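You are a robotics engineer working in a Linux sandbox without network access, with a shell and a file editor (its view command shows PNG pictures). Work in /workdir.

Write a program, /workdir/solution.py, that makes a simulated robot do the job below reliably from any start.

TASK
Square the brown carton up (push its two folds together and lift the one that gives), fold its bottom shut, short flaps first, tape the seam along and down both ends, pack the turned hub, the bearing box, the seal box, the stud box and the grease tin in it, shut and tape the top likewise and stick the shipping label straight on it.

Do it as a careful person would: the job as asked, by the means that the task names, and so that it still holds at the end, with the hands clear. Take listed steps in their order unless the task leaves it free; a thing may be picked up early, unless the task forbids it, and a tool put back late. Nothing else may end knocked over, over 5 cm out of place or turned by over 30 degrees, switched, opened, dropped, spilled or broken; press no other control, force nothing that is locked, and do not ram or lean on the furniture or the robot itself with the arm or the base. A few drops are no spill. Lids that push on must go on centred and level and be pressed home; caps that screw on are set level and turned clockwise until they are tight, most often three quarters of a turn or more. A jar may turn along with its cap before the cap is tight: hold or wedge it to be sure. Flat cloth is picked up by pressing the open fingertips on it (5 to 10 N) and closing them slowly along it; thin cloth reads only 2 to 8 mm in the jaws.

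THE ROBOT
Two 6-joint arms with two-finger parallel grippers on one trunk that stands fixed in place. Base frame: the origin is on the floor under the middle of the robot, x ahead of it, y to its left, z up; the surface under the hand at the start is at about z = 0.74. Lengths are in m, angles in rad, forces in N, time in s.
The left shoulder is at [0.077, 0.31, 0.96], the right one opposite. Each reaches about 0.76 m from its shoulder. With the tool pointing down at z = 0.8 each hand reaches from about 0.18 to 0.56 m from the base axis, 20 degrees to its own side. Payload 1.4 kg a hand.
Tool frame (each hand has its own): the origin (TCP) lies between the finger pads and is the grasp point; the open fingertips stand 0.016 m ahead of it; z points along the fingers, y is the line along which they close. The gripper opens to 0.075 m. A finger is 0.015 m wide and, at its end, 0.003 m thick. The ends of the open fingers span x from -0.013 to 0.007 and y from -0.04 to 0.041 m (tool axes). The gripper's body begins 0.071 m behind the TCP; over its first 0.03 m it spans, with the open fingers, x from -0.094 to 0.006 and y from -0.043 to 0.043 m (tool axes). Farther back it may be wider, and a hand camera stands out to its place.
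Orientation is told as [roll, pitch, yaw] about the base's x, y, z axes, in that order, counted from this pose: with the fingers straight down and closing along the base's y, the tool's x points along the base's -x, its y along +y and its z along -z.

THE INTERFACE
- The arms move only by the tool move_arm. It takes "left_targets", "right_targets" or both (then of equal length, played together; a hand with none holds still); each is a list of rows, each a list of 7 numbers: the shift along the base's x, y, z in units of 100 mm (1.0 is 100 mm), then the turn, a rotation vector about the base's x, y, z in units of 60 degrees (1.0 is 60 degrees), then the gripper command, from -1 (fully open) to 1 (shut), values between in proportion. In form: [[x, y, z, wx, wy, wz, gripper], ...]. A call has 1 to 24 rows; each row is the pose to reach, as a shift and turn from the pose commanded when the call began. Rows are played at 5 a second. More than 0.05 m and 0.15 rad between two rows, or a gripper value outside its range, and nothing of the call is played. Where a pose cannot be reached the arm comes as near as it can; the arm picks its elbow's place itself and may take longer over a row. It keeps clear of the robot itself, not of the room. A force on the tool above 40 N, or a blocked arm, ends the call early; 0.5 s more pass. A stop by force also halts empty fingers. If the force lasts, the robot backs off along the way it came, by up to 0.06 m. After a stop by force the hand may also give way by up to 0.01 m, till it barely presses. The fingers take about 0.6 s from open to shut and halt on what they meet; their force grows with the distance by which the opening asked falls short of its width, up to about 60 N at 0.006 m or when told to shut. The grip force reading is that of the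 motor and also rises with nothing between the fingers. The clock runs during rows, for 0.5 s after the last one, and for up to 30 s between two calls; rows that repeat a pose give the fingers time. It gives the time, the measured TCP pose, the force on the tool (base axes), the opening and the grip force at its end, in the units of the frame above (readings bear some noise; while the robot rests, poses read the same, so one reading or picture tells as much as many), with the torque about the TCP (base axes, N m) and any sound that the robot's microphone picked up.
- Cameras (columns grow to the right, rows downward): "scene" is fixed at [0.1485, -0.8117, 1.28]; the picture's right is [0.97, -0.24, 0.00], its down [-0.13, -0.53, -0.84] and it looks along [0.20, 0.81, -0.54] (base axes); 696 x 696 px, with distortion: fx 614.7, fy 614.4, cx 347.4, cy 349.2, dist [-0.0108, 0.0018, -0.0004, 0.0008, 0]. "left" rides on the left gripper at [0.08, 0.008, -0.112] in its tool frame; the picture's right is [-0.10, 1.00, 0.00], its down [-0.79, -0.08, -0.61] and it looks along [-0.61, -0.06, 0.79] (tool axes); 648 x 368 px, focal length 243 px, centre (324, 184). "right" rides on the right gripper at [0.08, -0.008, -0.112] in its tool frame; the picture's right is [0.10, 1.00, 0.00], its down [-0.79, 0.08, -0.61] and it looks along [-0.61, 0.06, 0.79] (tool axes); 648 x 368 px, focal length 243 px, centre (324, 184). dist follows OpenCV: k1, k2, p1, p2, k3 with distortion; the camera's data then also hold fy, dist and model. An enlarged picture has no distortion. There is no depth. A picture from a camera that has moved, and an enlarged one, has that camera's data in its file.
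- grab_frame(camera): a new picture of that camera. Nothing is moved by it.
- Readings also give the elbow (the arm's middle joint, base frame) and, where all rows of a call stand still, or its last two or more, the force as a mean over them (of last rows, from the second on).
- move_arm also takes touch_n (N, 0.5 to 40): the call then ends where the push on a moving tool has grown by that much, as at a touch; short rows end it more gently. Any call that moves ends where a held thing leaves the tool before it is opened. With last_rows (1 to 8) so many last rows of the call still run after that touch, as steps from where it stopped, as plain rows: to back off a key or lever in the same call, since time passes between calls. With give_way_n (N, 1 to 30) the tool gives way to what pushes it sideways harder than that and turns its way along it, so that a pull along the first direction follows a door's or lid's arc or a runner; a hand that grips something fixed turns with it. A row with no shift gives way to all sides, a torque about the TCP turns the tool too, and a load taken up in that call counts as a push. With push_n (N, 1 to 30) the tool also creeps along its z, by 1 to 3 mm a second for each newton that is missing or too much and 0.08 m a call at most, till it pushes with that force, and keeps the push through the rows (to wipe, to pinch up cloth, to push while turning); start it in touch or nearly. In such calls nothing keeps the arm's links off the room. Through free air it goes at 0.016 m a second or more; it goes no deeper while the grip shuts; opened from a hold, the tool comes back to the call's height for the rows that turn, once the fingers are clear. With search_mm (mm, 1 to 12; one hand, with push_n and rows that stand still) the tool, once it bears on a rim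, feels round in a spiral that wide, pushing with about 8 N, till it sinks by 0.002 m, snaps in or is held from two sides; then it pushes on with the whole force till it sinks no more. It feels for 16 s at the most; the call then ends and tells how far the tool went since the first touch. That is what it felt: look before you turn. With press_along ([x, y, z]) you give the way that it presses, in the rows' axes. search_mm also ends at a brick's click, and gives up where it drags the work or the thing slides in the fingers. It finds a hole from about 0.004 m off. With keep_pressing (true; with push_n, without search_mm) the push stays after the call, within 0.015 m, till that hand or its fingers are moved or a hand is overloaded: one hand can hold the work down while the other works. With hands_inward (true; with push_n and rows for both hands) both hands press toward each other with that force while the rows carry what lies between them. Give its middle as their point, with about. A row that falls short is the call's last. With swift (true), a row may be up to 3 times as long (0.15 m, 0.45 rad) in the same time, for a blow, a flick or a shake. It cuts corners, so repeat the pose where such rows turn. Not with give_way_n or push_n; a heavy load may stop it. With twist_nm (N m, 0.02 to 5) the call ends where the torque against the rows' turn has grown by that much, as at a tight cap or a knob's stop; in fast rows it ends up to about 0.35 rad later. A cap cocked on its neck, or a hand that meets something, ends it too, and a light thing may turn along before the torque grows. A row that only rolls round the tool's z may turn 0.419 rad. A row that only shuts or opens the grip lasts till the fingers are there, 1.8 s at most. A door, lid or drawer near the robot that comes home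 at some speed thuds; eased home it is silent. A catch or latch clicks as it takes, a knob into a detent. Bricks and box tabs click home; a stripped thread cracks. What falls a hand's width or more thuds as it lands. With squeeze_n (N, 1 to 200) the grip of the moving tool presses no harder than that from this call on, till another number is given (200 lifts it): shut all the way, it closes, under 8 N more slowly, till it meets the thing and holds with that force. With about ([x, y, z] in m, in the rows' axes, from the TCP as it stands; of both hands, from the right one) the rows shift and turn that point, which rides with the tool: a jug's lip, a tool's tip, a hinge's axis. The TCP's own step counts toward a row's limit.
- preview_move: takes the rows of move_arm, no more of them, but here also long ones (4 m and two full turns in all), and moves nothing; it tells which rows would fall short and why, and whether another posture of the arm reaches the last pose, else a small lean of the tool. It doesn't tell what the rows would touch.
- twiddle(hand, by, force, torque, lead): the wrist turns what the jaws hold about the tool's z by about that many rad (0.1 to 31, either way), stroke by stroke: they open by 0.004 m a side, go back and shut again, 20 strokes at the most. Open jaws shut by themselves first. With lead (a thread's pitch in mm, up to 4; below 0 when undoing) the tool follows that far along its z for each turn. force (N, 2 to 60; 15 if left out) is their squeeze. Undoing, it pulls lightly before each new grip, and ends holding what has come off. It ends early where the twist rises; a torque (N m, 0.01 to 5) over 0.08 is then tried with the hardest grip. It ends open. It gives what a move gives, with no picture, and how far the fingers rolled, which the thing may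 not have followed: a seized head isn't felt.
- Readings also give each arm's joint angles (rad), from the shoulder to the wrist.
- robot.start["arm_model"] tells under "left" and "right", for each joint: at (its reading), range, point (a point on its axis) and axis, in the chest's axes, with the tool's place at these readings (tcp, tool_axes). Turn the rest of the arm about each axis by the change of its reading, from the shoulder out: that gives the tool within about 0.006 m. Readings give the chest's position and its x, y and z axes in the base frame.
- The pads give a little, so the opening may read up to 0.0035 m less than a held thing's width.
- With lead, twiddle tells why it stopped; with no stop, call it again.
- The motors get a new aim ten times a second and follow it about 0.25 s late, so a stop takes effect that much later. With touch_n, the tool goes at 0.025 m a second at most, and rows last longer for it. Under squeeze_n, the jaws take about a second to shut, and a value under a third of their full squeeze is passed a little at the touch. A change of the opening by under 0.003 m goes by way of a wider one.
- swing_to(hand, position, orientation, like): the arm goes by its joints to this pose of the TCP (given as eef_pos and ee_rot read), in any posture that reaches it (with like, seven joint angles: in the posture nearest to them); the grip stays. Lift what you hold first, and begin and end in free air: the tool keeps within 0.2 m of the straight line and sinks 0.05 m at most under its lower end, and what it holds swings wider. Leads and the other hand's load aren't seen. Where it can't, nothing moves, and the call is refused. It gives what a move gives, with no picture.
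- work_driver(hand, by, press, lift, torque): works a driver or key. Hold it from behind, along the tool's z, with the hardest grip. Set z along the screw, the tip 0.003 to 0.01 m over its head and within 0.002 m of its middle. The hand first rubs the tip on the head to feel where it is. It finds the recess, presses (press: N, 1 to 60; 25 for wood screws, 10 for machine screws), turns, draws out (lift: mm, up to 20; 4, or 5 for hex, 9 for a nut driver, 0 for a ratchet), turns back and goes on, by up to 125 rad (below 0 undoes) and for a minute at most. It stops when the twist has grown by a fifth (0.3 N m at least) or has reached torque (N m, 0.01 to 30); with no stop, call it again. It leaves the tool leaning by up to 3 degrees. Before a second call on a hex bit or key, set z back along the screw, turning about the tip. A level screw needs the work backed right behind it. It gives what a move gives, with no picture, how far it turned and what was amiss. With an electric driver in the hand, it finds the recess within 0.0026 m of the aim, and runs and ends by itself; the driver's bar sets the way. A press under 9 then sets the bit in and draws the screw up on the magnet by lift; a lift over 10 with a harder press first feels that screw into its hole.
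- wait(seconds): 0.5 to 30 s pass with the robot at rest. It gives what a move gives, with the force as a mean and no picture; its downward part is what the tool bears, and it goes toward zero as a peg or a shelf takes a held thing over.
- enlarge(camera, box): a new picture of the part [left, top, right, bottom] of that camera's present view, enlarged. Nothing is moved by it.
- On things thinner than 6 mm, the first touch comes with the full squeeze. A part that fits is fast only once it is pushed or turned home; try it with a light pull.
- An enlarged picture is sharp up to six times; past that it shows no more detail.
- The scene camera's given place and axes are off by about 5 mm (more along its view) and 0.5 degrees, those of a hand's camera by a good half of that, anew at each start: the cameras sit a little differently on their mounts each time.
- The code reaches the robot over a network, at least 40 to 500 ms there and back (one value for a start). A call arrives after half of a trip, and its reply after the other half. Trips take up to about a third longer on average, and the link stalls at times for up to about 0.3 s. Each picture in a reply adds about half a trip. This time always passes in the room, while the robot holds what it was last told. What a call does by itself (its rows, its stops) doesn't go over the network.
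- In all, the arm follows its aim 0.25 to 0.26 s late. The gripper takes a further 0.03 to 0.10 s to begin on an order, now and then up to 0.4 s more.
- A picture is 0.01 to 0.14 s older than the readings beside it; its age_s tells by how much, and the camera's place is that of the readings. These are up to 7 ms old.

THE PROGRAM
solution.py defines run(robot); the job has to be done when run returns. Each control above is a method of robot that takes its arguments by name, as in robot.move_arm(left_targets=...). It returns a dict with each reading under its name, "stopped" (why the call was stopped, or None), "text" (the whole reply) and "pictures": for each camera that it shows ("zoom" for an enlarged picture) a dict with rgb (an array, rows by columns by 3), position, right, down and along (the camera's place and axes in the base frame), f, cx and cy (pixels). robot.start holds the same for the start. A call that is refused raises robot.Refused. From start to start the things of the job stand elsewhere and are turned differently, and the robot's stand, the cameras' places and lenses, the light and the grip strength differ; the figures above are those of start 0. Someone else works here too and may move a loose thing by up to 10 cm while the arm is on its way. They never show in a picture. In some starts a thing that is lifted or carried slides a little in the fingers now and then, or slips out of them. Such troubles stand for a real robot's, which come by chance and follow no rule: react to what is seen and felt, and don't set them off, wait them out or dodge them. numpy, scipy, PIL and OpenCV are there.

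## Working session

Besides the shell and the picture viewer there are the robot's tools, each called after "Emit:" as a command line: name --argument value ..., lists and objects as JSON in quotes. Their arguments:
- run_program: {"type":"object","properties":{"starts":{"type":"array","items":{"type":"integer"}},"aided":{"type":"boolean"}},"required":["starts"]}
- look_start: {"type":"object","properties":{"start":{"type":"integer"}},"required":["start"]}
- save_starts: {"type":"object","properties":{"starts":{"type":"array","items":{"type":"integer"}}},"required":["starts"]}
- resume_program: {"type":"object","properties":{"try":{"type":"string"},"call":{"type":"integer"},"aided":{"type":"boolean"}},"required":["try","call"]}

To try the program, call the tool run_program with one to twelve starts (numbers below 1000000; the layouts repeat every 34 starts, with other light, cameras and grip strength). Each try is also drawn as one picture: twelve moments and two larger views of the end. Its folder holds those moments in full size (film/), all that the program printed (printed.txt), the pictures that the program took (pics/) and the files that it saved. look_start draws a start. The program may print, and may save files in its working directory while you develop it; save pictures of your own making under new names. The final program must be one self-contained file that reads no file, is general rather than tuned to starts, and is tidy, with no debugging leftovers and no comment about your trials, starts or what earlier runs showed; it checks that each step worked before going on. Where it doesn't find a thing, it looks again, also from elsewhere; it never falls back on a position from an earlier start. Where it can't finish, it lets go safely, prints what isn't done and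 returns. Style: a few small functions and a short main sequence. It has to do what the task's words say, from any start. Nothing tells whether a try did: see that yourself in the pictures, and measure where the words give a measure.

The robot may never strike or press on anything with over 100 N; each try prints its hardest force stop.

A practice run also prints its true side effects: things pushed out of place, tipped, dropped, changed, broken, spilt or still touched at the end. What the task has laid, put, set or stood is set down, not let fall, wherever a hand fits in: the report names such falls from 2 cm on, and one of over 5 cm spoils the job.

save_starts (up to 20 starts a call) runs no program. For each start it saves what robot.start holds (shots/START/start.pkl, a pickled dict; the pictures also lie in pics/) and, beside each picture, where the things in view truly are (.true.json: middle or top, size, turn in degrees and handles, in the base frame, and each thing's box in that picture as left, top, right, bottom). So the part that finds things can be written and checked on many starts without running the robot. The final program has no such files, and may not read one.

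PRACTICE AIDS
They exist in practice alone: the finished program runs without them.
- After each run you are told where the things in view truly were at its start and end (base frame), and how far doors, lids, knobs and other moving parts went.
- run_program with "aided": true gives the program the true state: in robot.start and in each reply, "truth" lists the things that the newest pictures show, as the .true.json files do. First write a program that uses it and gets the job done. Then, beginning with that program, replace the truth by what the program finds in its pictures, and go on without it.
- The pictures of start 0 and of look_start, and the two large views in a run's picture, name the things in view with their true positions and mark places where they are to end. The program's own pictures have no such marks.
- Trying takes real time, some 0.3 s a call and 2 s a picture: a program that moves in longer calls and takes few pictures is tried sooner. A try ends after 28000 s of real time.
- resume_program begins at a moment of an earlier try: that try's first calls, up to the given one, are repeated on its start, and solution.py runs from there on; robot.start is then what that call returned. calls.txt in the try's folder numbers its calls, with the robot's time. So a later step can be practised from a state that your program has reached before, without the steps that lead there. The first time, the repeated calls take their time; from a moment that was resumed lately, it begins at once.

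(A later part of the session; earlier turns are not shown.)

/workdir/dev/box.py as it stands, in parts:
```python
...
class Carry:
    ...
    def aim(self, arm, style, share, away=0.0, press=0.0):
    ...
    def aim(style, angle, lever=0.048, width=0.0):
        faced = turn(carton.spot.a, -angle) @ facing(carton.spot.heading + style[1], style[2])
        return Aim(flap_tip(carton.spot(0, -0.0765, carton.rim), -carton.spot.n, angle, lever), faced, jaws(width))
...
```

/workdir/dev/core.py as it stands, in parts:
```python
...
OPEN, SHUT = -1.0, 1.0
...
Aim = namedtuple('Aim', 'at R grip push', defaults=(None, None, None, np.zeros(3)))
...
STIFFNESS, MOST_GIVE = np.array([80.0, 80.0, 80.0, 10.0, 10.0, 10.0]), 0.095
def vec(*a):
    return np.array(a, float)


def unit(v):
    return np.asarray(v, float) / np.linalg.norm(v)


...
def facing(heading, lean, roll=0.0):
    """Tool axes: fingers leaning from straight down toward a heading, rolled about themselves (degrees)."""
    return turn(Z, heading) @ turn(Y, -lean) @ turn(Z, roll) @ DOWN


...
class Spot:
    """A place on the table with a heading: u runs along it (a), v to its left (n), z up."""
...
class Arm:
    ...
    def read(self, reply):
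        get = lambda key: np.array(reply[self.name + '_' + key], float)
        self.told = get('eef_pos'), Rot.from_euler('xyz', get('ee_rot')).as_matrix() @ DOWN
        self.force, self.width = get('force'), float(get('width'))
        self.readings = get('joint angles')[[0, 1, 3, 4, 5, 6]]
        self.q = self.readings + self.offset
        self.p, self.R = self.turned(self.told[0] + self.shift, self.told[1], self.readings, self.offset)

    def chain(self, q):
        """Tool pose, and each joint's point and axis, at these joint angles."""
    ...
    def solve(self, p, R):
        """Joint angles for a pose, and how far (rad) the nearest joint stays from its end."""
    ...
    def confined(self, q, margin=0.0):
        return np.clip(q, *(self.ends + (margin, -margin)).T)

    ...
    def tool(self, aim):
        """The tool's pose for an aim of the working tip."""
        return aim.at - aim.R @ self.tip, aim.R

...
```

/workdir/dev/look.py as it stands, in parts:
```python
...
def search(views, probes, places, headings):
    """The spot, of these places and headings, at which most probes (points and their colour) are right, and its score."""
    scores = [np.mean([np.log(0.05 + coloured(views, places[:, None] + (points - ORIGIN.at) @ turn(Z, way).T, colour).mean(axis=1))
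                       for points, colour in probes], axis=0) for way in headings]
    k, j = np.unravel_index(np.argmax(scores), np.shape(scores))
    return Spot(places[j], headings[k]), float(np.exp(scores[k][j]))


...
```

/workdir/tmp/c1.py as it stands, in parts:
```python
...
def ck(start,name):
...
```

View /workdir/tmp/m.png

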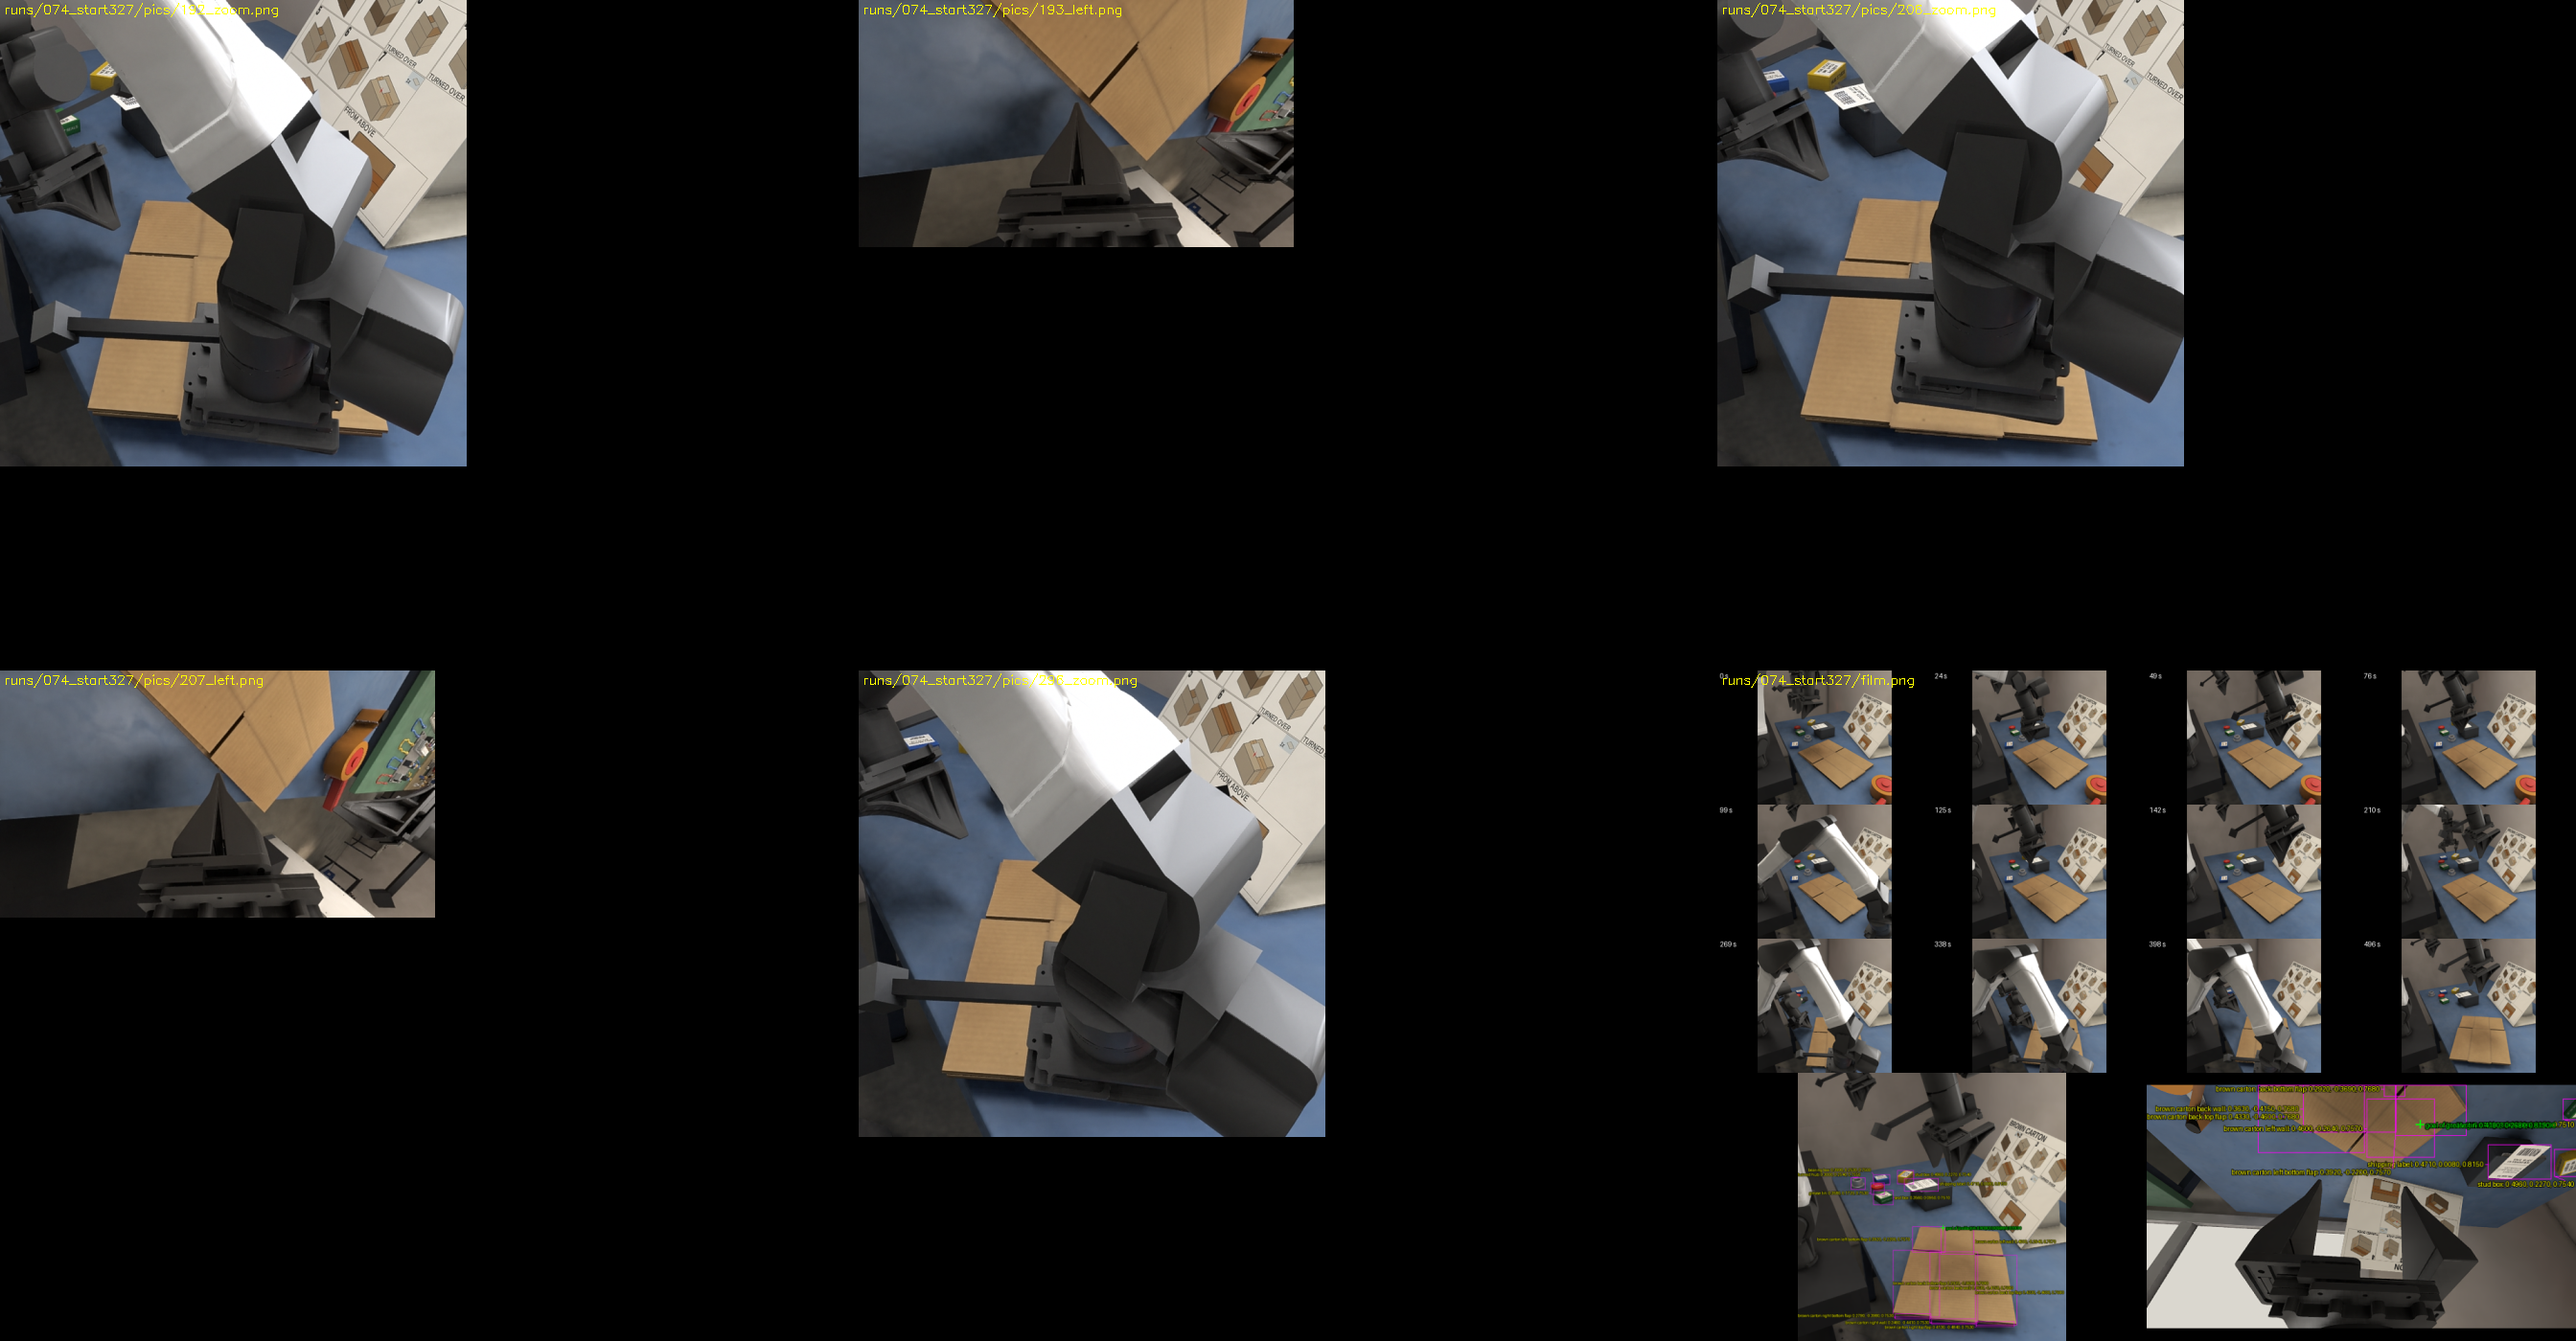

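```bash
cd /workdir; cat > tmp/f40.py <<'E'
import glob,re,numpy as np
for f in sorted(glob.glob('runs/06[4-9]*/trace.txt')+glob.glob('runs/07*/trace.txt')):
    L=open(f).read().split('\n')
    for i,l in enumerate(L):
        m=re.match(r'hook (\S+) pin (\S+) (\S+) (\S+) (\S+)',l)
        if not m: continue
        seg=[]
        for k in L[i+1:]:
            if k.startswith('hook') or k.startswith('====='): break
            seg.append(k)
        looks=[re.match(r'## \d+ (\S+),(\S+),(\S+) w(\S+)',k) for k in seg if k.startswith('## ')]
        looks=[[float(x) for x in k.groups()] for k in looks if k]
        if not looks or looks[0][3]<=5: continue
        lh=[j for j,k in enumerate(seg) if k.startswith('lip height')]
        last=[k for k in seg[:lh[0] if lh else None] if k.startswith('L t') and re.search(r' c\d{2,3}/[12]\d',k)]
        a,b=looks[0],looks[1] if len(looks)>1 else looks[0]
        h=np.radians(a[2]); n=np.array([-np.sin(h),np.cos(h)])
        print(f[5:17],'lean',m[2],'hd',m[3],'dr',m[4],'| w',a[3],'->',b[3],'moved %.0f turn %.0f'%(1000*(np.array(b[:2])-a[:2])@n,b[2]-a[2]),'end w',looks[-1][3],'|',re.sub(r'L t\d+ at \S+ ','',last[-1])[:48] if last else '', 'BLK' if any('blocked' in k for k in seg) else '')
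E
python3 tmp/f40.py | tail -75
```

```text
064_start171 lean 38.0 hd -39.0 dr 0 | w 11.0 -> 8.0 moved 11 turn -3 end w 76.0 | e -5,3,-2 d 1,1,-1 F -3,4,14 w0.0 c90/15  
064_start175 lean 38.0 hd -15.0 dr 0 | w 10.0 -> 6.0 moved 9 turn -3 end w 73.0 | e -7,-1,-4 d 0,1,0 F -2,0,13 w0.3 c88/10  
064_start179 lean 30.0 hd -66.0 dr 0.04 | w 11.0 -> 6.0 moved 7 turn 3 end w 84.0 | e 15,4,-3 d 0,-2,2 F 2,-2,9 w0.1 c94/18  
064_start181 lean 30.0 hd -17.0 dr 0 | w 11.0 -> 9.0 moved 13 turn -3 end w 88.0 |  
064_start183 lean 34.0 hd -16.0 dr 0 | w 12.0 -> 10.0 moved 8 turn -1 end w 91.0 | e -6,1,-3 d 0,1,-1 F -1,-1,16 w0.0 c92/13  
064_start184 lean 34.0 hd -15.0 dr 0 | w 12.0 -> 9.0 moved 12 turn -2 end w 81.0 | e -5,2,-3 d 1,1,0 F -2,1,15 w0.0 c82/14  
064_start185 lean 30.0 hd -16.0 dr 0.04 | w 11.0 -> 9.0 moved -8 turn -2 end w 84.0 | e 9,1,-3 d 0,-1,0 F 2,1,11 w0.0 c84/12  
064_start188 lean 38.0 hd -46.0 dr 0 | w 13.0 -> 9.0 moved 10 turn -2 end w 78.0 | e -7,2,-2 d 1,1,0 F -2,1,11 w0.3 c85/10  
064_start189 lean 38.0 hd -26.0 dr 0 | w 11.0 -> 6.0 moved 11 turn -3 end w 71.0 |  
064_start190 lean 38.0 hd -48.0 dr 0.02 | w 12.0 -> 10.0 moved 4 turn -1 end w 80.0 | e 0,-3,-2 d -1,0,0 F 2,0,7 w0.2 c84/11  
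064_start193 lean 34.0 hd -15.0 dr 0.02 | w 11.0 -> 5.0 moved 9 turn -4 end w 72.0 | e 9,3,-3 d 0,0,1 F 2,-3,12 w0.0 c91/15  
065_start204 lean 30.0 hd -16.0 dr 0 | w 11.0 -> 10.0 moved 13 turn 0 end w 91.0 | e -5,3,-3 d 1,2,0 F -2,1,13 w0.0 c79/11  
065_start211 lean 34.0 hd -17.0 dr 0 | w 11.0 -> 10.0 moved 11 turn -1 end w 84.0 | e -7,1,-3 d 1,1,0 F -2,2,15 w0.4 c84/10  
065_start212 lean 38.0 hd -37.0 dr 0 | w 12.0 -> 7.0 moved 7 turn -3 end w 80.0 | e -9,2,-2 d 2,1,0 F -1,1,13 w0.0 c89/13  
065_start229 lean 34.0 hd -17.0 dr 0 | w 11.0 -> 9.0 moved 10 turn -2 end w 94.0 | e -9,1,-4 d 1,2,-1 F -2,3,14 w0.0 c79/11  
067_start208 lean 30.0 hd -47.0 dr 0 | w 12.0 -> 10.0 moved 10 turn -1 end w 81.0 | e -6,2,-2 d 1,1,-1 F -2,2,12 w0.1 c93/13  
067_start210 lean 38.0 hd -48.0 dr 0 | w 11.0 -> 7.0 moved 8 turn -3 end w 75.0 |  
067_start220 lean 30.0 hd -16.0 dr 0 | w 12.0 -> 9.0 moved 12 turn -3 end w 93.0 | e -6,2,-3 d 1,1,0 F -1,-1,16 w0.0 c78/11  
067_start221 lean 38.0 hd -36.0 dr 0 | w 11.0 -> 9.0 moved 9 turn -2 end w 80.0 | e -6,3,-2 d 1,1,0 F -2,1,13 w0.4 c91/13  
067_start230 lean 34.0 hd -16.0 dr 0 | w 11.0 -> 10.0 moved 9 turn -2 end w 77.0 |  
067_start231 lean 34.0 hd -25.0 dr 0.02 | w 11.0 -> 8.0 moved 12 turn -4 end w 72.0 | e 9,4,-3 d 1,0,0 F 1,0,12 w0.0 c94/15  
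067_start233 lean 34.0 hd -18.0 dr 0 | w 12.0 -> 10.0 moved 12 turn -1 end w 83.0 | e -7,3,-2 d 1,1,0 F -2,0,16 w0.0 c87/14  
067_start234 lean 34.0 hd -16.0 dr 0 | w 11.0 -> 9.0 moved 12 turn -3 end w 79.0 | e -7,2,-2 d 1,2,0 F -2,1,15 w0.0 c85/13  
067_start235 lean 38.0 hd -17.0 dr 0 | w 10.0 -> 10.0 moved 8 turn -1 end w 82.0 | e -7,0,-3 d 0,1,-1 F -1,0,15 w0.0 c88/12  
067_start236 lean 38.0 hd -37.0 dr 0 | w 11.0 -> 8.0 moved 10 turn -2 end w 73.0 | e -4,4,-1 d 1,1,0 F -2,4,15 w0.0 c92/16  
067_start237 lean 38.0 hd -15.0 dr 0 | w 11.0 -> 7.0 moved 9 turn -3 end w 73.0 | e -6,2,-4 d 1,1,0 F -3,3,16 w0.0 c89/12  
068_start238 lean 30.0 hd -17.0 dr 0 | w 11.0 -> 8.0 moved 14 turn -1 end w 90.0 | e -5,3,-4 d 1,2,0 F -2,0,14 w0.0 c83/11  
068_start240 lean 38.0 hd -37.0 dr 0 | w 11.0 -> 10.0 moved 9 turn -2 end w 91.0 | e -5,2,-2 d 1,1,0 F -2,2,12 w0.0 c89/12  
068_start254 lean 34.0 hd -16.0 dr 0 | w 11.0 -> 9.0 moved 10 turn -1 end w 80.0 | e -8,2,-3 d 1,2,0 F -2,2,15 w0.4 c81/12  
068_start255 lean 38.0 hd -35.0 dr 0 | w 11.0 -> 9.0 moved 6 turn -1 end w 80.0 | e -6,3,-2 d 1,1,0 F -2,2,14 w0.3 c89/13  
068_start262 lean 42.0 hd -35.0 dr 0 | w 12.0 -> 8.0 moved 7 turn -2 end w 74.0 | e -7,1,-2 d 1,1,0 F -2,2,11 w0.0 c89/13  
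068_start264 lean 34.0 hd -17.0 dr 0 | w 12.0 -> 9.0 moved 14 turn -2 end w 82.0 | e -7,1,-4 d 1,1,-1 F -2,2,15 w0.2 c82/10  
068_start265 lean 34.0 hd -16.0 dr 0.02 | w 11.0 -> 5.0 moved 12 turn -3 end w 73.0 | e 9,3,-3 d 0,-1,1 F 2,-1,14 w0.1 c95/16  
068_start267 lean 34.0 hd -17.0 dr 0 | w 11.0 -> 9.0 moved 15 turn -3 end w 91.0 | e -6,3,-3 d 1,1,0 F -2,4,16 w0.1 c88/14  
068_start269 lean 38.0 hd -18.0 dr 0 | w 11.0 -> 9.0 moved 9 turn -1 end w 78.0 | e -7,1,-4 d 1,1,0 F -1,2,14 w0.1 c88/12  
068_start270 lean 34.0 hd -35.0 dr 0 | w 11.0 -> 7.0 moved 9 turn -3 end w 73.0 | e -6,3,-2 d 1,1,0 F -1,0,14 w0.0 c87/15  
072_start272 lean 30.0 hd -15.0 dr 0 | w 11.0 -> 7.0 moved 13 turn -2 end w 95.0 | e -6,1,-4 d 1,1,0 F -1,1,16 w0.2 c82/12  
072_start274 lean 38.0 hd -38.0 dr 0 | w 11.0 -> 7.0 moved 12 turn -4 end w 76.0 | e -6,2,-2 d 1,1,0 F -4,3,13 w0.0 c91/12  
072_start282 lean 34.0 hd -28.0 dr 0.04 | w 10.0 -> 6.0 moved -5 turn -1 end w 73.0 | e 10,2,-4 d 0,-1,1 F 1,1,12 w0.0 c98/16  
072_start284 lean 30.0 hd -16.0 dr 0 | w 11.0 -> 7.0 moved 11 turn -4 end w 72.0 | e -5,2,-2 d 1,2,0 F -2,0,15 w0.0 c72/14  
072_start288 lean 34.0 hd -19.0 dr 0 | w 11.0 -> 9.0 moved 8 turn -2 end w 90.0 | e -5,2,-3 d 1,1,-1 F -1,1,14 w0.0 c86/12  
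072_start289 lean 38.0 hd -37.0 dr 0 | w 11.0 -> 9.0 moved 8 turn -2 end w 78.0 | e -7,4,-3 d 2,2,0 F -3,2,13 w0.0 c84/12  
072_start290 lean 38.0 hd -46.0 dr 0.02 | w 12.0 -> 10.0 moved 8 turn -3 end w 10.0 | e 10,-9,9 d -3,-2,0 F 0,0,-1 w0.0 c101/16 stoppe BLK
072_start290 lean 42.0 hd -49.0 dr 0.02 | w 11.0 -> 9.0 moved 12 turn -2 end w 9.0 | e 12,-11,10 d -3,-3,0 F 1,0,0 w0.0 c107/17 stopp BLK
072_start290 lean 42.0 hd -51.0 dr 0.04 | w 11.0 -> 9.0 moved -9 turn -2 end w 9.0 | e 11,-9,9 d -3,-2,0 F 0,-1,1 w0.0 c103/16 stoppe BLK
072_start290 lean 38.0 hd -53.0 dr 0.02 | w 11.0 -> 10.0 moved 3 turn -3 end w 93.0 | e 4,-2,-1 d -1,0,-1 F 2,-2,7 w0.0 c88/13  BLK
072_start294 lean 42.0 hd -57.0 dr 0.02 | w 10.0 -> 9.0 moved 10 turn -3 end w 9.0 | e 10,-9,8 d -3,-2,0 F 0,-1,0 w0.2 c107/19 stoppe BLK
072_start294 lean 42.0 hd -60.0 dr 0.02 | w 9.0 -> 9.0 moved 3 turn -2 end w 90.0 | e 2,-1,0 d -1,0,-1 F 3,-3,6 w0.2 c89/16  
072_start299 lean 38.0 hd -14.0 dr 0 | w 10.0 -> 5.0 moved 9 turn -4 end w 71.0 | e -5,1,-3 d 1,1,0 F -2,-1,15 w0.0 c92/14  
072_start303 lean 38.0 hd -16.0 dr 0 | w 10.0 -> 9.0 moved 7 turn -1 end w 76.0 | e -8,1,-4 d 1,2,-1 F -2,1,15 w0.1 c88/11  
074_start308 lean 38.0 hd -37.0 dr 0 | w 11.0 -> 6.0 moved 9 turn -3 end w 75.0 | e -7,3,-2 d 1,1,0 F -2,1,12 w0.1 c87/12  
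074_start309 lean 38.0 hd -17.0 dr 0.04 | w 11.0 -> 8.0 moved -3 turn -1 end w 75.0 | e 9,1,-2 d 0,-1,1 F 2,1,12 w0.0 c91/16  
074_start310 lean 38.0 hd -46.0 dr 0.02 | w 13.0 -> 11.0 moved 7 turn -2 end w 11.0 | e 13,-8,6 d -2,-2,0 F 0,0,-1 w0.0 c110/18 stoppe BLK
074_start310 lean 38.0 hd -48.0 dr 0.02 | w 11.0 -> 11.0 moved 5 turn -2 end w 11.0 | e 11,-9,7 d -3,-2,0 F 0,-1,0 w0.0 c112/19 stoppe BLK
074_start310 lean 38.0 hd -50.0 dr 0.02 | w 11.0 -> 10.0 moved 5 turn -2 end w 10.0 | e 10,-8,6 d -2,-2,0 F 1,0,1 w0.0 c107/18 stopped BLK
074_start310 lean 38.0 hd -52.0 dr 0.02 | w 10.0 -> 11.0 moved 7 turn -2 end w 11.0 | e 11,-10,8 d -3,-2,0 F 0,0,0 w0.0 c112/19 stoppe BLK
074_start310 lean 42.0 hd -54.0 dr 0.04 | w 11.0 -> 11.0 moved -16 turn -1 end w 11.0 | e 10,-7,8 d -2,-2,0 F 0,0,-1 w0.0 c103/17 stoppe BLK
074_start310 lean 38.0 hd -55.0 dr 0 | w 11.0 -> 10.0 moved 6 turn -1 end w 95.0 | e -6,3,-2 d 2,1,0 F -2,2,10 w0.0 c94/13  BLK
074_start312 lean 38.0 hd -45.0 dr 0.02 | w 10.0 -> 9.0 moved 5 turn -2 end w 80.0 |  
074_start315 lean 30.0 hd -67.0 dr 0.02 | w 11.0 -> 7.0 moved 9 turn -2 end w 87.0 | e 8,1,-3 d 0,-1,0 F 2,-3,6 w0.0 c89/16  
074_start325 lean 38.0 hd -18.0 dr 0 | w 10.0 -> 6.0 moved 11 turn -3 end w 72.0 |  
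074_start326 lean 38.0 hd -46.0 dr 0.02 | w 12.0 -> 10.0 moved 5 turn -2 end w 82.0 | e 2,-2,-2 d -1,1,0 F 2,-1,8 w0.0 c85/11  
074_start327 lean 30.0 hd -66.0 dr 0.04 | w 12.0 -> 7.0 moved -3 turn -1 end w 7.0 | e 14,-9,6 d -2,-3,0 F 1,0,0 w0.3 c108/21 stopped BLK
074_start327 lean 30.0 hd -67.0 dr 0.04 | w 8.0 -> 8.0 moved 1 turn -1 end w 8.0 | e 17,-11,6 d -3,-3,0 F 0,0,0 w0.3 c115/22 stoppe BLK
074_start327 lean 38.0 hd -68.0 dr 0.04 | w 8.0 -> 8.0 moved -3 turn 1 end w 8.0 | e 14,-9,7 d -2,-3,0 F 0,0,0 w0.3 c114/21 stopped BLK
074_start327 lean 30.0 hd -67.0 dr 0.04 | w 9.0 -> 9.0 moved -1 turn 1 end w 9.0 | e 14,-9,6 d -3,-3,0 F -1,0,0 w0.3 c113/21 stoppe BLK
074_start327 lean 38.0 hd -76.0 dr 0.04 | w 9.0 -> 8.0 moved -3 turn 0 end w 8.0 | e 14,-8,7 d -2,-3,0 F 0,-1,-1 w0.3 c112/21 stopp BLK
074_start327 lean 38.0 hd -76.0 dr 0.04 | w 8.0 -> 9.0 moved -4 turn 0 end w 9.0 | e 14,-7,6 d -2,-3,0 F 1,0,0 w0.3 c111/21 stopped BLK
074_start327 lean 38.0 hd -46.0 dr 0.02 | w 10.0 -> 11.0 moved 10 turn -2 end w 11.0 | e 14,-9,8 d -2,-3,1 F 0,0,-1 w0.3 c112/21 stoppe BLK
074_start328 lean 42.0 hd -56.0 dr 0.02 | w 9.0 -> 9.0 moved 10 turn -3 end w 9.0 | e 12,-9,10 d -3,-2,0 F 0,-1,0 w0.3 c107/20 stopp BLK
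074_start328 lean 42.0 hd -59.0 dr 0.04 | w 8.0 -> 8.0 moved -5 turn 0 end w 8.0 | e 16,-7,10 d -3,-3,1 F 0,-1,0 w0.3 c108/20 stopp BLK
074_start328 lean 42.0 hd -59.0 dr 0 | w 8.0 -> 9.0 moved 12 turn -2 end w 81.0 | e -5,3,-1 d 1,1,-1 F -2,2,11 w0.3 c94/14  
074_start329 lean 38.0 hd -8.0 dr 0.02 | w 11.0 -> 9.0 moved 5 turn -1 end w 77.0 | e 8,1,-3 d -1,0,0 F 2,-1,13 w0.1 c91/15  
074_start330 lean 38.0 hd -36.0 dr 0 | w 11.0 -> 6.0 moved 9 turn -3 end w 72.0 | e -6,3,-3 d 1,1,0 F -1,3,11 w0.2 c84/13  
074_start334 lean 34.0 hd -27.0 dr 0.04 | w 10.0 -> 6.0 moved -4 turn -1 end w 72.0 | e 11,2,-3 d 0,-1,1 F 3,1,11 w0.0 c94/16  
```

```bash
cd /workdir; cat tmp/c1.py; ls ckpt | grep -E '^(327|328|312|310)' ; awk '/===== square/{f=1} f' runs/074_start310/trace.txt | grep -E '^(hook|L t|lip)' | cut -c1-120 | tail -n +60 | head -40
```

```text
exec(open('/workdir/tmp/off.py').read())
def ck(start,name):
    fs=sorted(glob.glob('/workdir/ckpt/%d_*.pkl'%start),key=os.path.getmtime)
    for f in fs[::-1]:
        n,state,errors,arms,start0=pickle.load(open(f,'rb'))
        if n==name: break
    class Rb: start=start0
    rig=Rig(Rb); rig.eyes.learn(errors,[])
    for n,v in state.items(): setattr(rig,n,thaw(v))
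    for a,d in zip(rig.arms,arms): vars(a).update({n:thaw(v) for n,v in d.items()})
    return rig
def thaw(v):
    return {k: thaw(x) for k, x in v.items()} if isinstance(v, dict) else v[1] if v[0] == 'v' else list(map(thaw, v[1:])) if v[0] == 'L' else Spot(*v[1:]) if v[0] == 'Spot' else tuple(map(thaw, v[1:])) if v[0] == 'T' else globals()[v[0]](*map(thaw, v[1:]))
310_1247.50.pkl
310_1285.30.pkl
310_1358.80.pkl
310_1535.60.pkl
310_1644.40.pkl
310_1665.60.pkl
310_1674.90.pkl
310_266.90.pkl
310_47.90.pkl
310_518.10.pkl
310_580.10.pkl
310_611.80.pkl
310_680.00.pkl
310_855.40.pkl
310_911.90.pkl
312_1282.50.pkl
312_1341.40.pkl
312_1411.80.pkl
312_245.30.pkl
312_344.80.pkl
312_40.80.pkl
312_424.60.pkl
312_471.70.pkl
312_536.50.pkl
312_712.90.pkl
312_762.00.pkl
327_237.70.pkl
327_49.30.pkl
328_219.70.pkl
328_356.50.pkl
328_40.50.pkl
328_403.10.pkl
328_430.70.pkl
328_489.80.pkl
328_631.40.pkl
328_678.10.pkl
L t432 at 363,-274,760 e -1,-1,0 d 0,0,0 F 0,1,0 w0.0 c7/2 
L t433 at 365,-274,761 e 0,-1,1 d 0,0,0 F 2,-4,0 w0.0 c8/2 
L t435 at 386,-289,757 e -1,1,1 d 0,0,0 F -3,6,1 w0.0 c8/1 
L t441 at 384,-289,756 e 11,-10,8 d -3,-2,0 F 0,0,0 w0.0 c112/19 stopped in row 22 (left hand): the arm was blocked; the
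L t442 at 385,-288,757 e 0,0,0 d 0,0,0 F 2,-4,-2 w0.0 c4/1 
L t446 at 369,-266,847 e 0,1,-8 d 1,0,0 F 1,1,-1 w0.0 c4/1 
hook 38.0 pin 42.0 -54.0 0.04 0.07
L t454 at 370,-276,800 e 0,4,0 d 0,0,0 F -1,2,1 w0.0 c4/1 
L t458 at 373,-277,765 e 1,0,5 d 0,0,0 F -1,3,0 w0.0 c9/1 
L t459 at 372,-277,761 e 0,0,1 d 0,0,0 F -1,0,1 w0.0 c9/1 
L t461 at 392,-295,756 e -2,0,-1 d 0,0,0 F -2,4,1 w0.0 c7/1 
L t462 at 393,-295,756 e -1,-1,0 d 0,0,0 F 0,0,-1 w0.0 c8/1 
L t468 at 374,-278,756 e 10,-7,8 d -2,-2,0 F 0,0,-1 w0.0 c103/17 stopped in row 24 (left hand): the arm was blocked (han
L t469 at 374,-277,754 e 0,0,0 d 0,0,0 F -1,3,2 w0.0 c3/1 
L t473 at 356,-253,848 e -1,1,-5 d 0,0,0 F -2,3,-1 w0.0 c3/1 
hook 38.0 pin 38.0 -55.0 0 0.01
L t482 at 361,-265,804 e -1,1,4 d 0,0,0 F -2,2,0 w0.0 c8/2 
L t485 at 364,-263,764 e -1,0,4 d 0,0,0 F 1,0,2 w0.0 c8/2 
L t486 at 364,-262,760 e 0,1,0 d 0,0,0 F -1,1,0 w0.0 c7/2 
L t488 at 385,-280,755 e -1,1,-2 d 0,0,0 F -3,6,1 w0.0 c6/2 
L t493 at 381,-278,746 e -6,3,-2 d 2,1,0 F -2,2,10 w0.0 c94/13 
lip height -0.42628939626976337 (np.float64(0.7464772476978829), np.float64(0.7437049287738948))
L t500 at 380,-280,746 e -7,1,-2 d 2,1,-1 F -2,2,11 w0.0 c94/13 
L t504 at 390,-282,755 e 3,-1,6 d 0,-1,1 F 0,-1,-1 w0.0 c105/15 stopped in row 10 (left hand): the arm was blocked (hand
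L t505 at 392,-281,755 e 0,0,0 d 0,0,0 F -2,4,1 w0.0 c4/1 
L t508 at 376,-260,850 e 0,2,-7 d 0,0,0 F 2,0,-1 w0.0 c3/1 
L t524 at 483,-198,941 e 0,1,-1 d 0,0,0 F 0,0,1 w0.0 c1/2 
L t528 at 595,-213,814 e 0,1,3 d 0,0,0 F -5,3,2 w0.0 c5/1 
L t536 at 584,-227,812 e 1,1,4 d 0,0,0 F 2,-1,0 w0.0 c5/1 
L t537 at 583,-227,810 e 0,0,1 d 0,0,0 F -1,2,0 w0.0 c6/1 
L t538 at 583,-227,808 e 0,0,-1 d 0,0,0 F 0,0,0 w0.0 c5/1 
L t541 at 579,-232,807 e 10,10,-1 d 0,0,2 F 5,5,-1 w0.0 c57/9 
L t546 at 398,-124,796 e -1,2,-12 d 1,1,1 F 1,4,-2 w0.0 c31/6 
L t548 at 400,-91,800 e -2,-1,-9 d 0,1,1 F 0,-1,-1 w0.0 c2/1 
L t557 at 398,-106,811 e 1,1,1 d 0,0,0 F 0,1,2 w59.8 c5/1 
L t560 at 396,-123,814 e 0,-1,4 d 0,0,0 F 0,1,1 w59.8 c8/1 
L t561 at 396,-122,808 e -1,0,-2 d 0,0,0 F 0,0,0 w59.8 c6/1 
L t562 at 397,-121,808 e 0,1,-2 d 0,0,0 F 0,0,1 w59.8 c4/1 
L t563 at 396,-122,808 e -1,0,-2 d 0,0,0 F 0,0,-1 w59.8 c4/1 
L t566 at 402,-136,815 e 7,6,4 d 0,-1,2 F -1,8,2 w59.8 c31/7 
```

```bash
cd /workdir; cat > tmp/f41.py <<'E'
exec(open('/workdir/tmp/c1.py').read())
rig=ck(327,'square'); L=rig.left
def off(aim):
    p,R=L.tool(aim); q=L.confined(L.solve(p,R)[0]); pts,ax=L.chain(q)[2:]
    g=np.cross(ax,aim.at-pts)@aim.push/STIFFNESS
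    return 1000*g@np.cross(ax,p-pts)
for at,hd,lean,H in (((.33,-.255),-66,30,-121),((.385,-.285),-48,38,-113),((.385,-.285),-55,42,-118),((.35,-.2),-17,38,-92),((.35,-.2),-37,38,-92),((.35,-.22),-27,34,-100)):
    s=Spot((0,0),H); n=s.n; inward=-unit(s.a*.24+.07*n)
    f=lambda push: off(Aim(vec(*at,.746),facing(hd,lean,-90),SHUT,push))
    r=lambda v:'%4.0f (n %4.0f z %4.0f)'%(np.linalg.norm(v),v@n,v[2])
    print(hd,lean,'-Z',r(f(-Z)),'| -n',r(f(-n)),'| draw',r(f(-7*Z-1.5*n)),'| 14',r(f(-14*Z)),'| swing',r(f(-14*Z-2.1*inward)))
E
OMP_NUM_THREADS=1 python3 tmp/f41.py
```

```text
-66 30 -Z   10 (n   -5 z   -8) | -n    8 (n   -6 z   -5) | draw   78 (n  -43 z  -62) | 14  135 (n  -67 z -110) | swing  122 (n  -64 z -102)
-48 38 -Z   11 (n   -4 z   -9) | -n    7 (n   -5 z   -4) | draw   84 (n  -39 z  -73) | 14  151 (n  -61 z -133) | swing  140 (n  -61 z -124)
-55 42 -Z   12 (n   -5 z  -10) | -n    7 (n   -5 z   -5) | draw   90 (n  -43 z  -78) | 14  162 (n  -70 z -140) | swing  150 (n  -69 z -131)
-17 38 -Z    7 (n   -3 z   -6) | -n    6 (n   -5 z   -3) | draw   57 (n  -25 z  -49) | 14  103 (n  -35 z  -90) | swing   93 (n  -34 z  -84)
-37 38 -Z    9 (n   -3 z   -7) | -n    6 (n   -5 z   -3) | draw   66 (n  -29 z  -54) | 14  120 (n  -41 z  -99) | swing  105 (n  -40 z  -90)
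-27 34 -Z    8 (n   -3 z   -7) | -n    6 (n   -5 z   -3) | draw   62 (n  -30 z  -52) | 14  111 (n  -43 z  -95) | swing  100 (n  -41 z  -88)
```

```bash
cd /workdir; for f in runs/06[78]*/trace.txt runs/07[24]*/trace.txt; do awk -v f=$f '/^=====/{s=$2} /^[LR] t.*(blocked|force)/ && s!="square"{print substr(f,6,12), s, substr($0,1,120)}' $f; done | awk '{k=$1$2$4; if(k!=p) print; p=k}' | cut -c1-150
```

```text
067_start210 stand L t438 at 608,-223,823 e 8,5,9 d 0,-1,2 F -1,0,0 w0.0 c76/10 stopped in row 10 (left hand): the arm was blocked (hand on
067_start210 tape R t1289 at 454,-141,924 e 14,-16,2 d 5,6,-1 F -2,0,-1 w21.9 c76/10 stopped in row 5 (left hand): the arm was blocked; th
067_start230 tape L t1124 at 406,-100,864 e -6,-3,3 d 0,0,1 F 0,0,0 w59.7 c12/3 stopped in row 1 (right hand): the force on the tool passe
068_start264 short2 L t1570 at 379,-39,851 e -25,65,63 d 9,8,4 F -1,2,2 w0.1 c99/3 stopped in row 4 (right hand): the force on the tool pass
068_start264 short2 L t1597 at 397,-59,860 e -18,52,62 d -6,1,4 F 1,0,1 w0.1 c99/13 stopped in row 14 (left hand): the force on the tool pas
068_start264 short2 L t1683 at 389,-54,860 e -19,57,62 d -6,3,4 F 0,1,0 w0.0 c99/13 stopped in row 13 (left hand): the force on the tool pas
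072_start276 room R t239 at 655,-555,746 e -20,35,-22 d 0,3,-2 F 1,0,0 w0.2 c46/7 stopped in row 9 (right hand): the force on the tool pas
072_start276 room R t260 at 658,-554,747 e -16,6,-21 d -1,3,-2 F -1,0,1 w0.2 c36/8 stopped in row 8 (right hand): the force on the tool pa
072_start284 pack R t714 at 335,38,745 e 1,-5,-6 d -1,0,0 F 0,0,1 w75.0 c9/3 stopped in row 2 (right hand): the force on the tool passed i
072_start288 tape R t449 at 429,-212,911 e 115,-105,58 d -37,-26,-10 F 0,0,3 w22.0 c56/36 stopped in row 4 (right hand): the arm was block
072_start289 long2 L t953 at 509,-155,853 e 33,-16,16 d -5,-8,0 F 0,0,1 w0.3 c117/22 stopped in row 5 (left hand): the arm was blocked (han
074_start312 stand L t360 at 563,-199,764 e -15,11,-40 d 2,5,-1 F 4,-2,0 w0.0 c75/13 stopped in row 1 (left hand): the force on the tool pa
074_start312 stand L t378 at 521,-224,748 e 101,-156,-56 d 4,7,-4 F 4,-3,-1 w0.0 c197/20 stopped in row 1 (left hand): the arm was blocked 
074_start312 tape2 R t1627 at 426,-205,844 e 16,-18,-3 d 8,8,-1 F -1,0,0 w21.5 c77/13 stopped in row 4 (left hand): the arm was blocked; th
074_start312 tape2 L t1724 at 440,-174,856 e 0,0,0 d 0,0,0 F 3,-2,0 w0.2 c13/7 stopped (left hand): the arm was blocked; the commanded pose
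```

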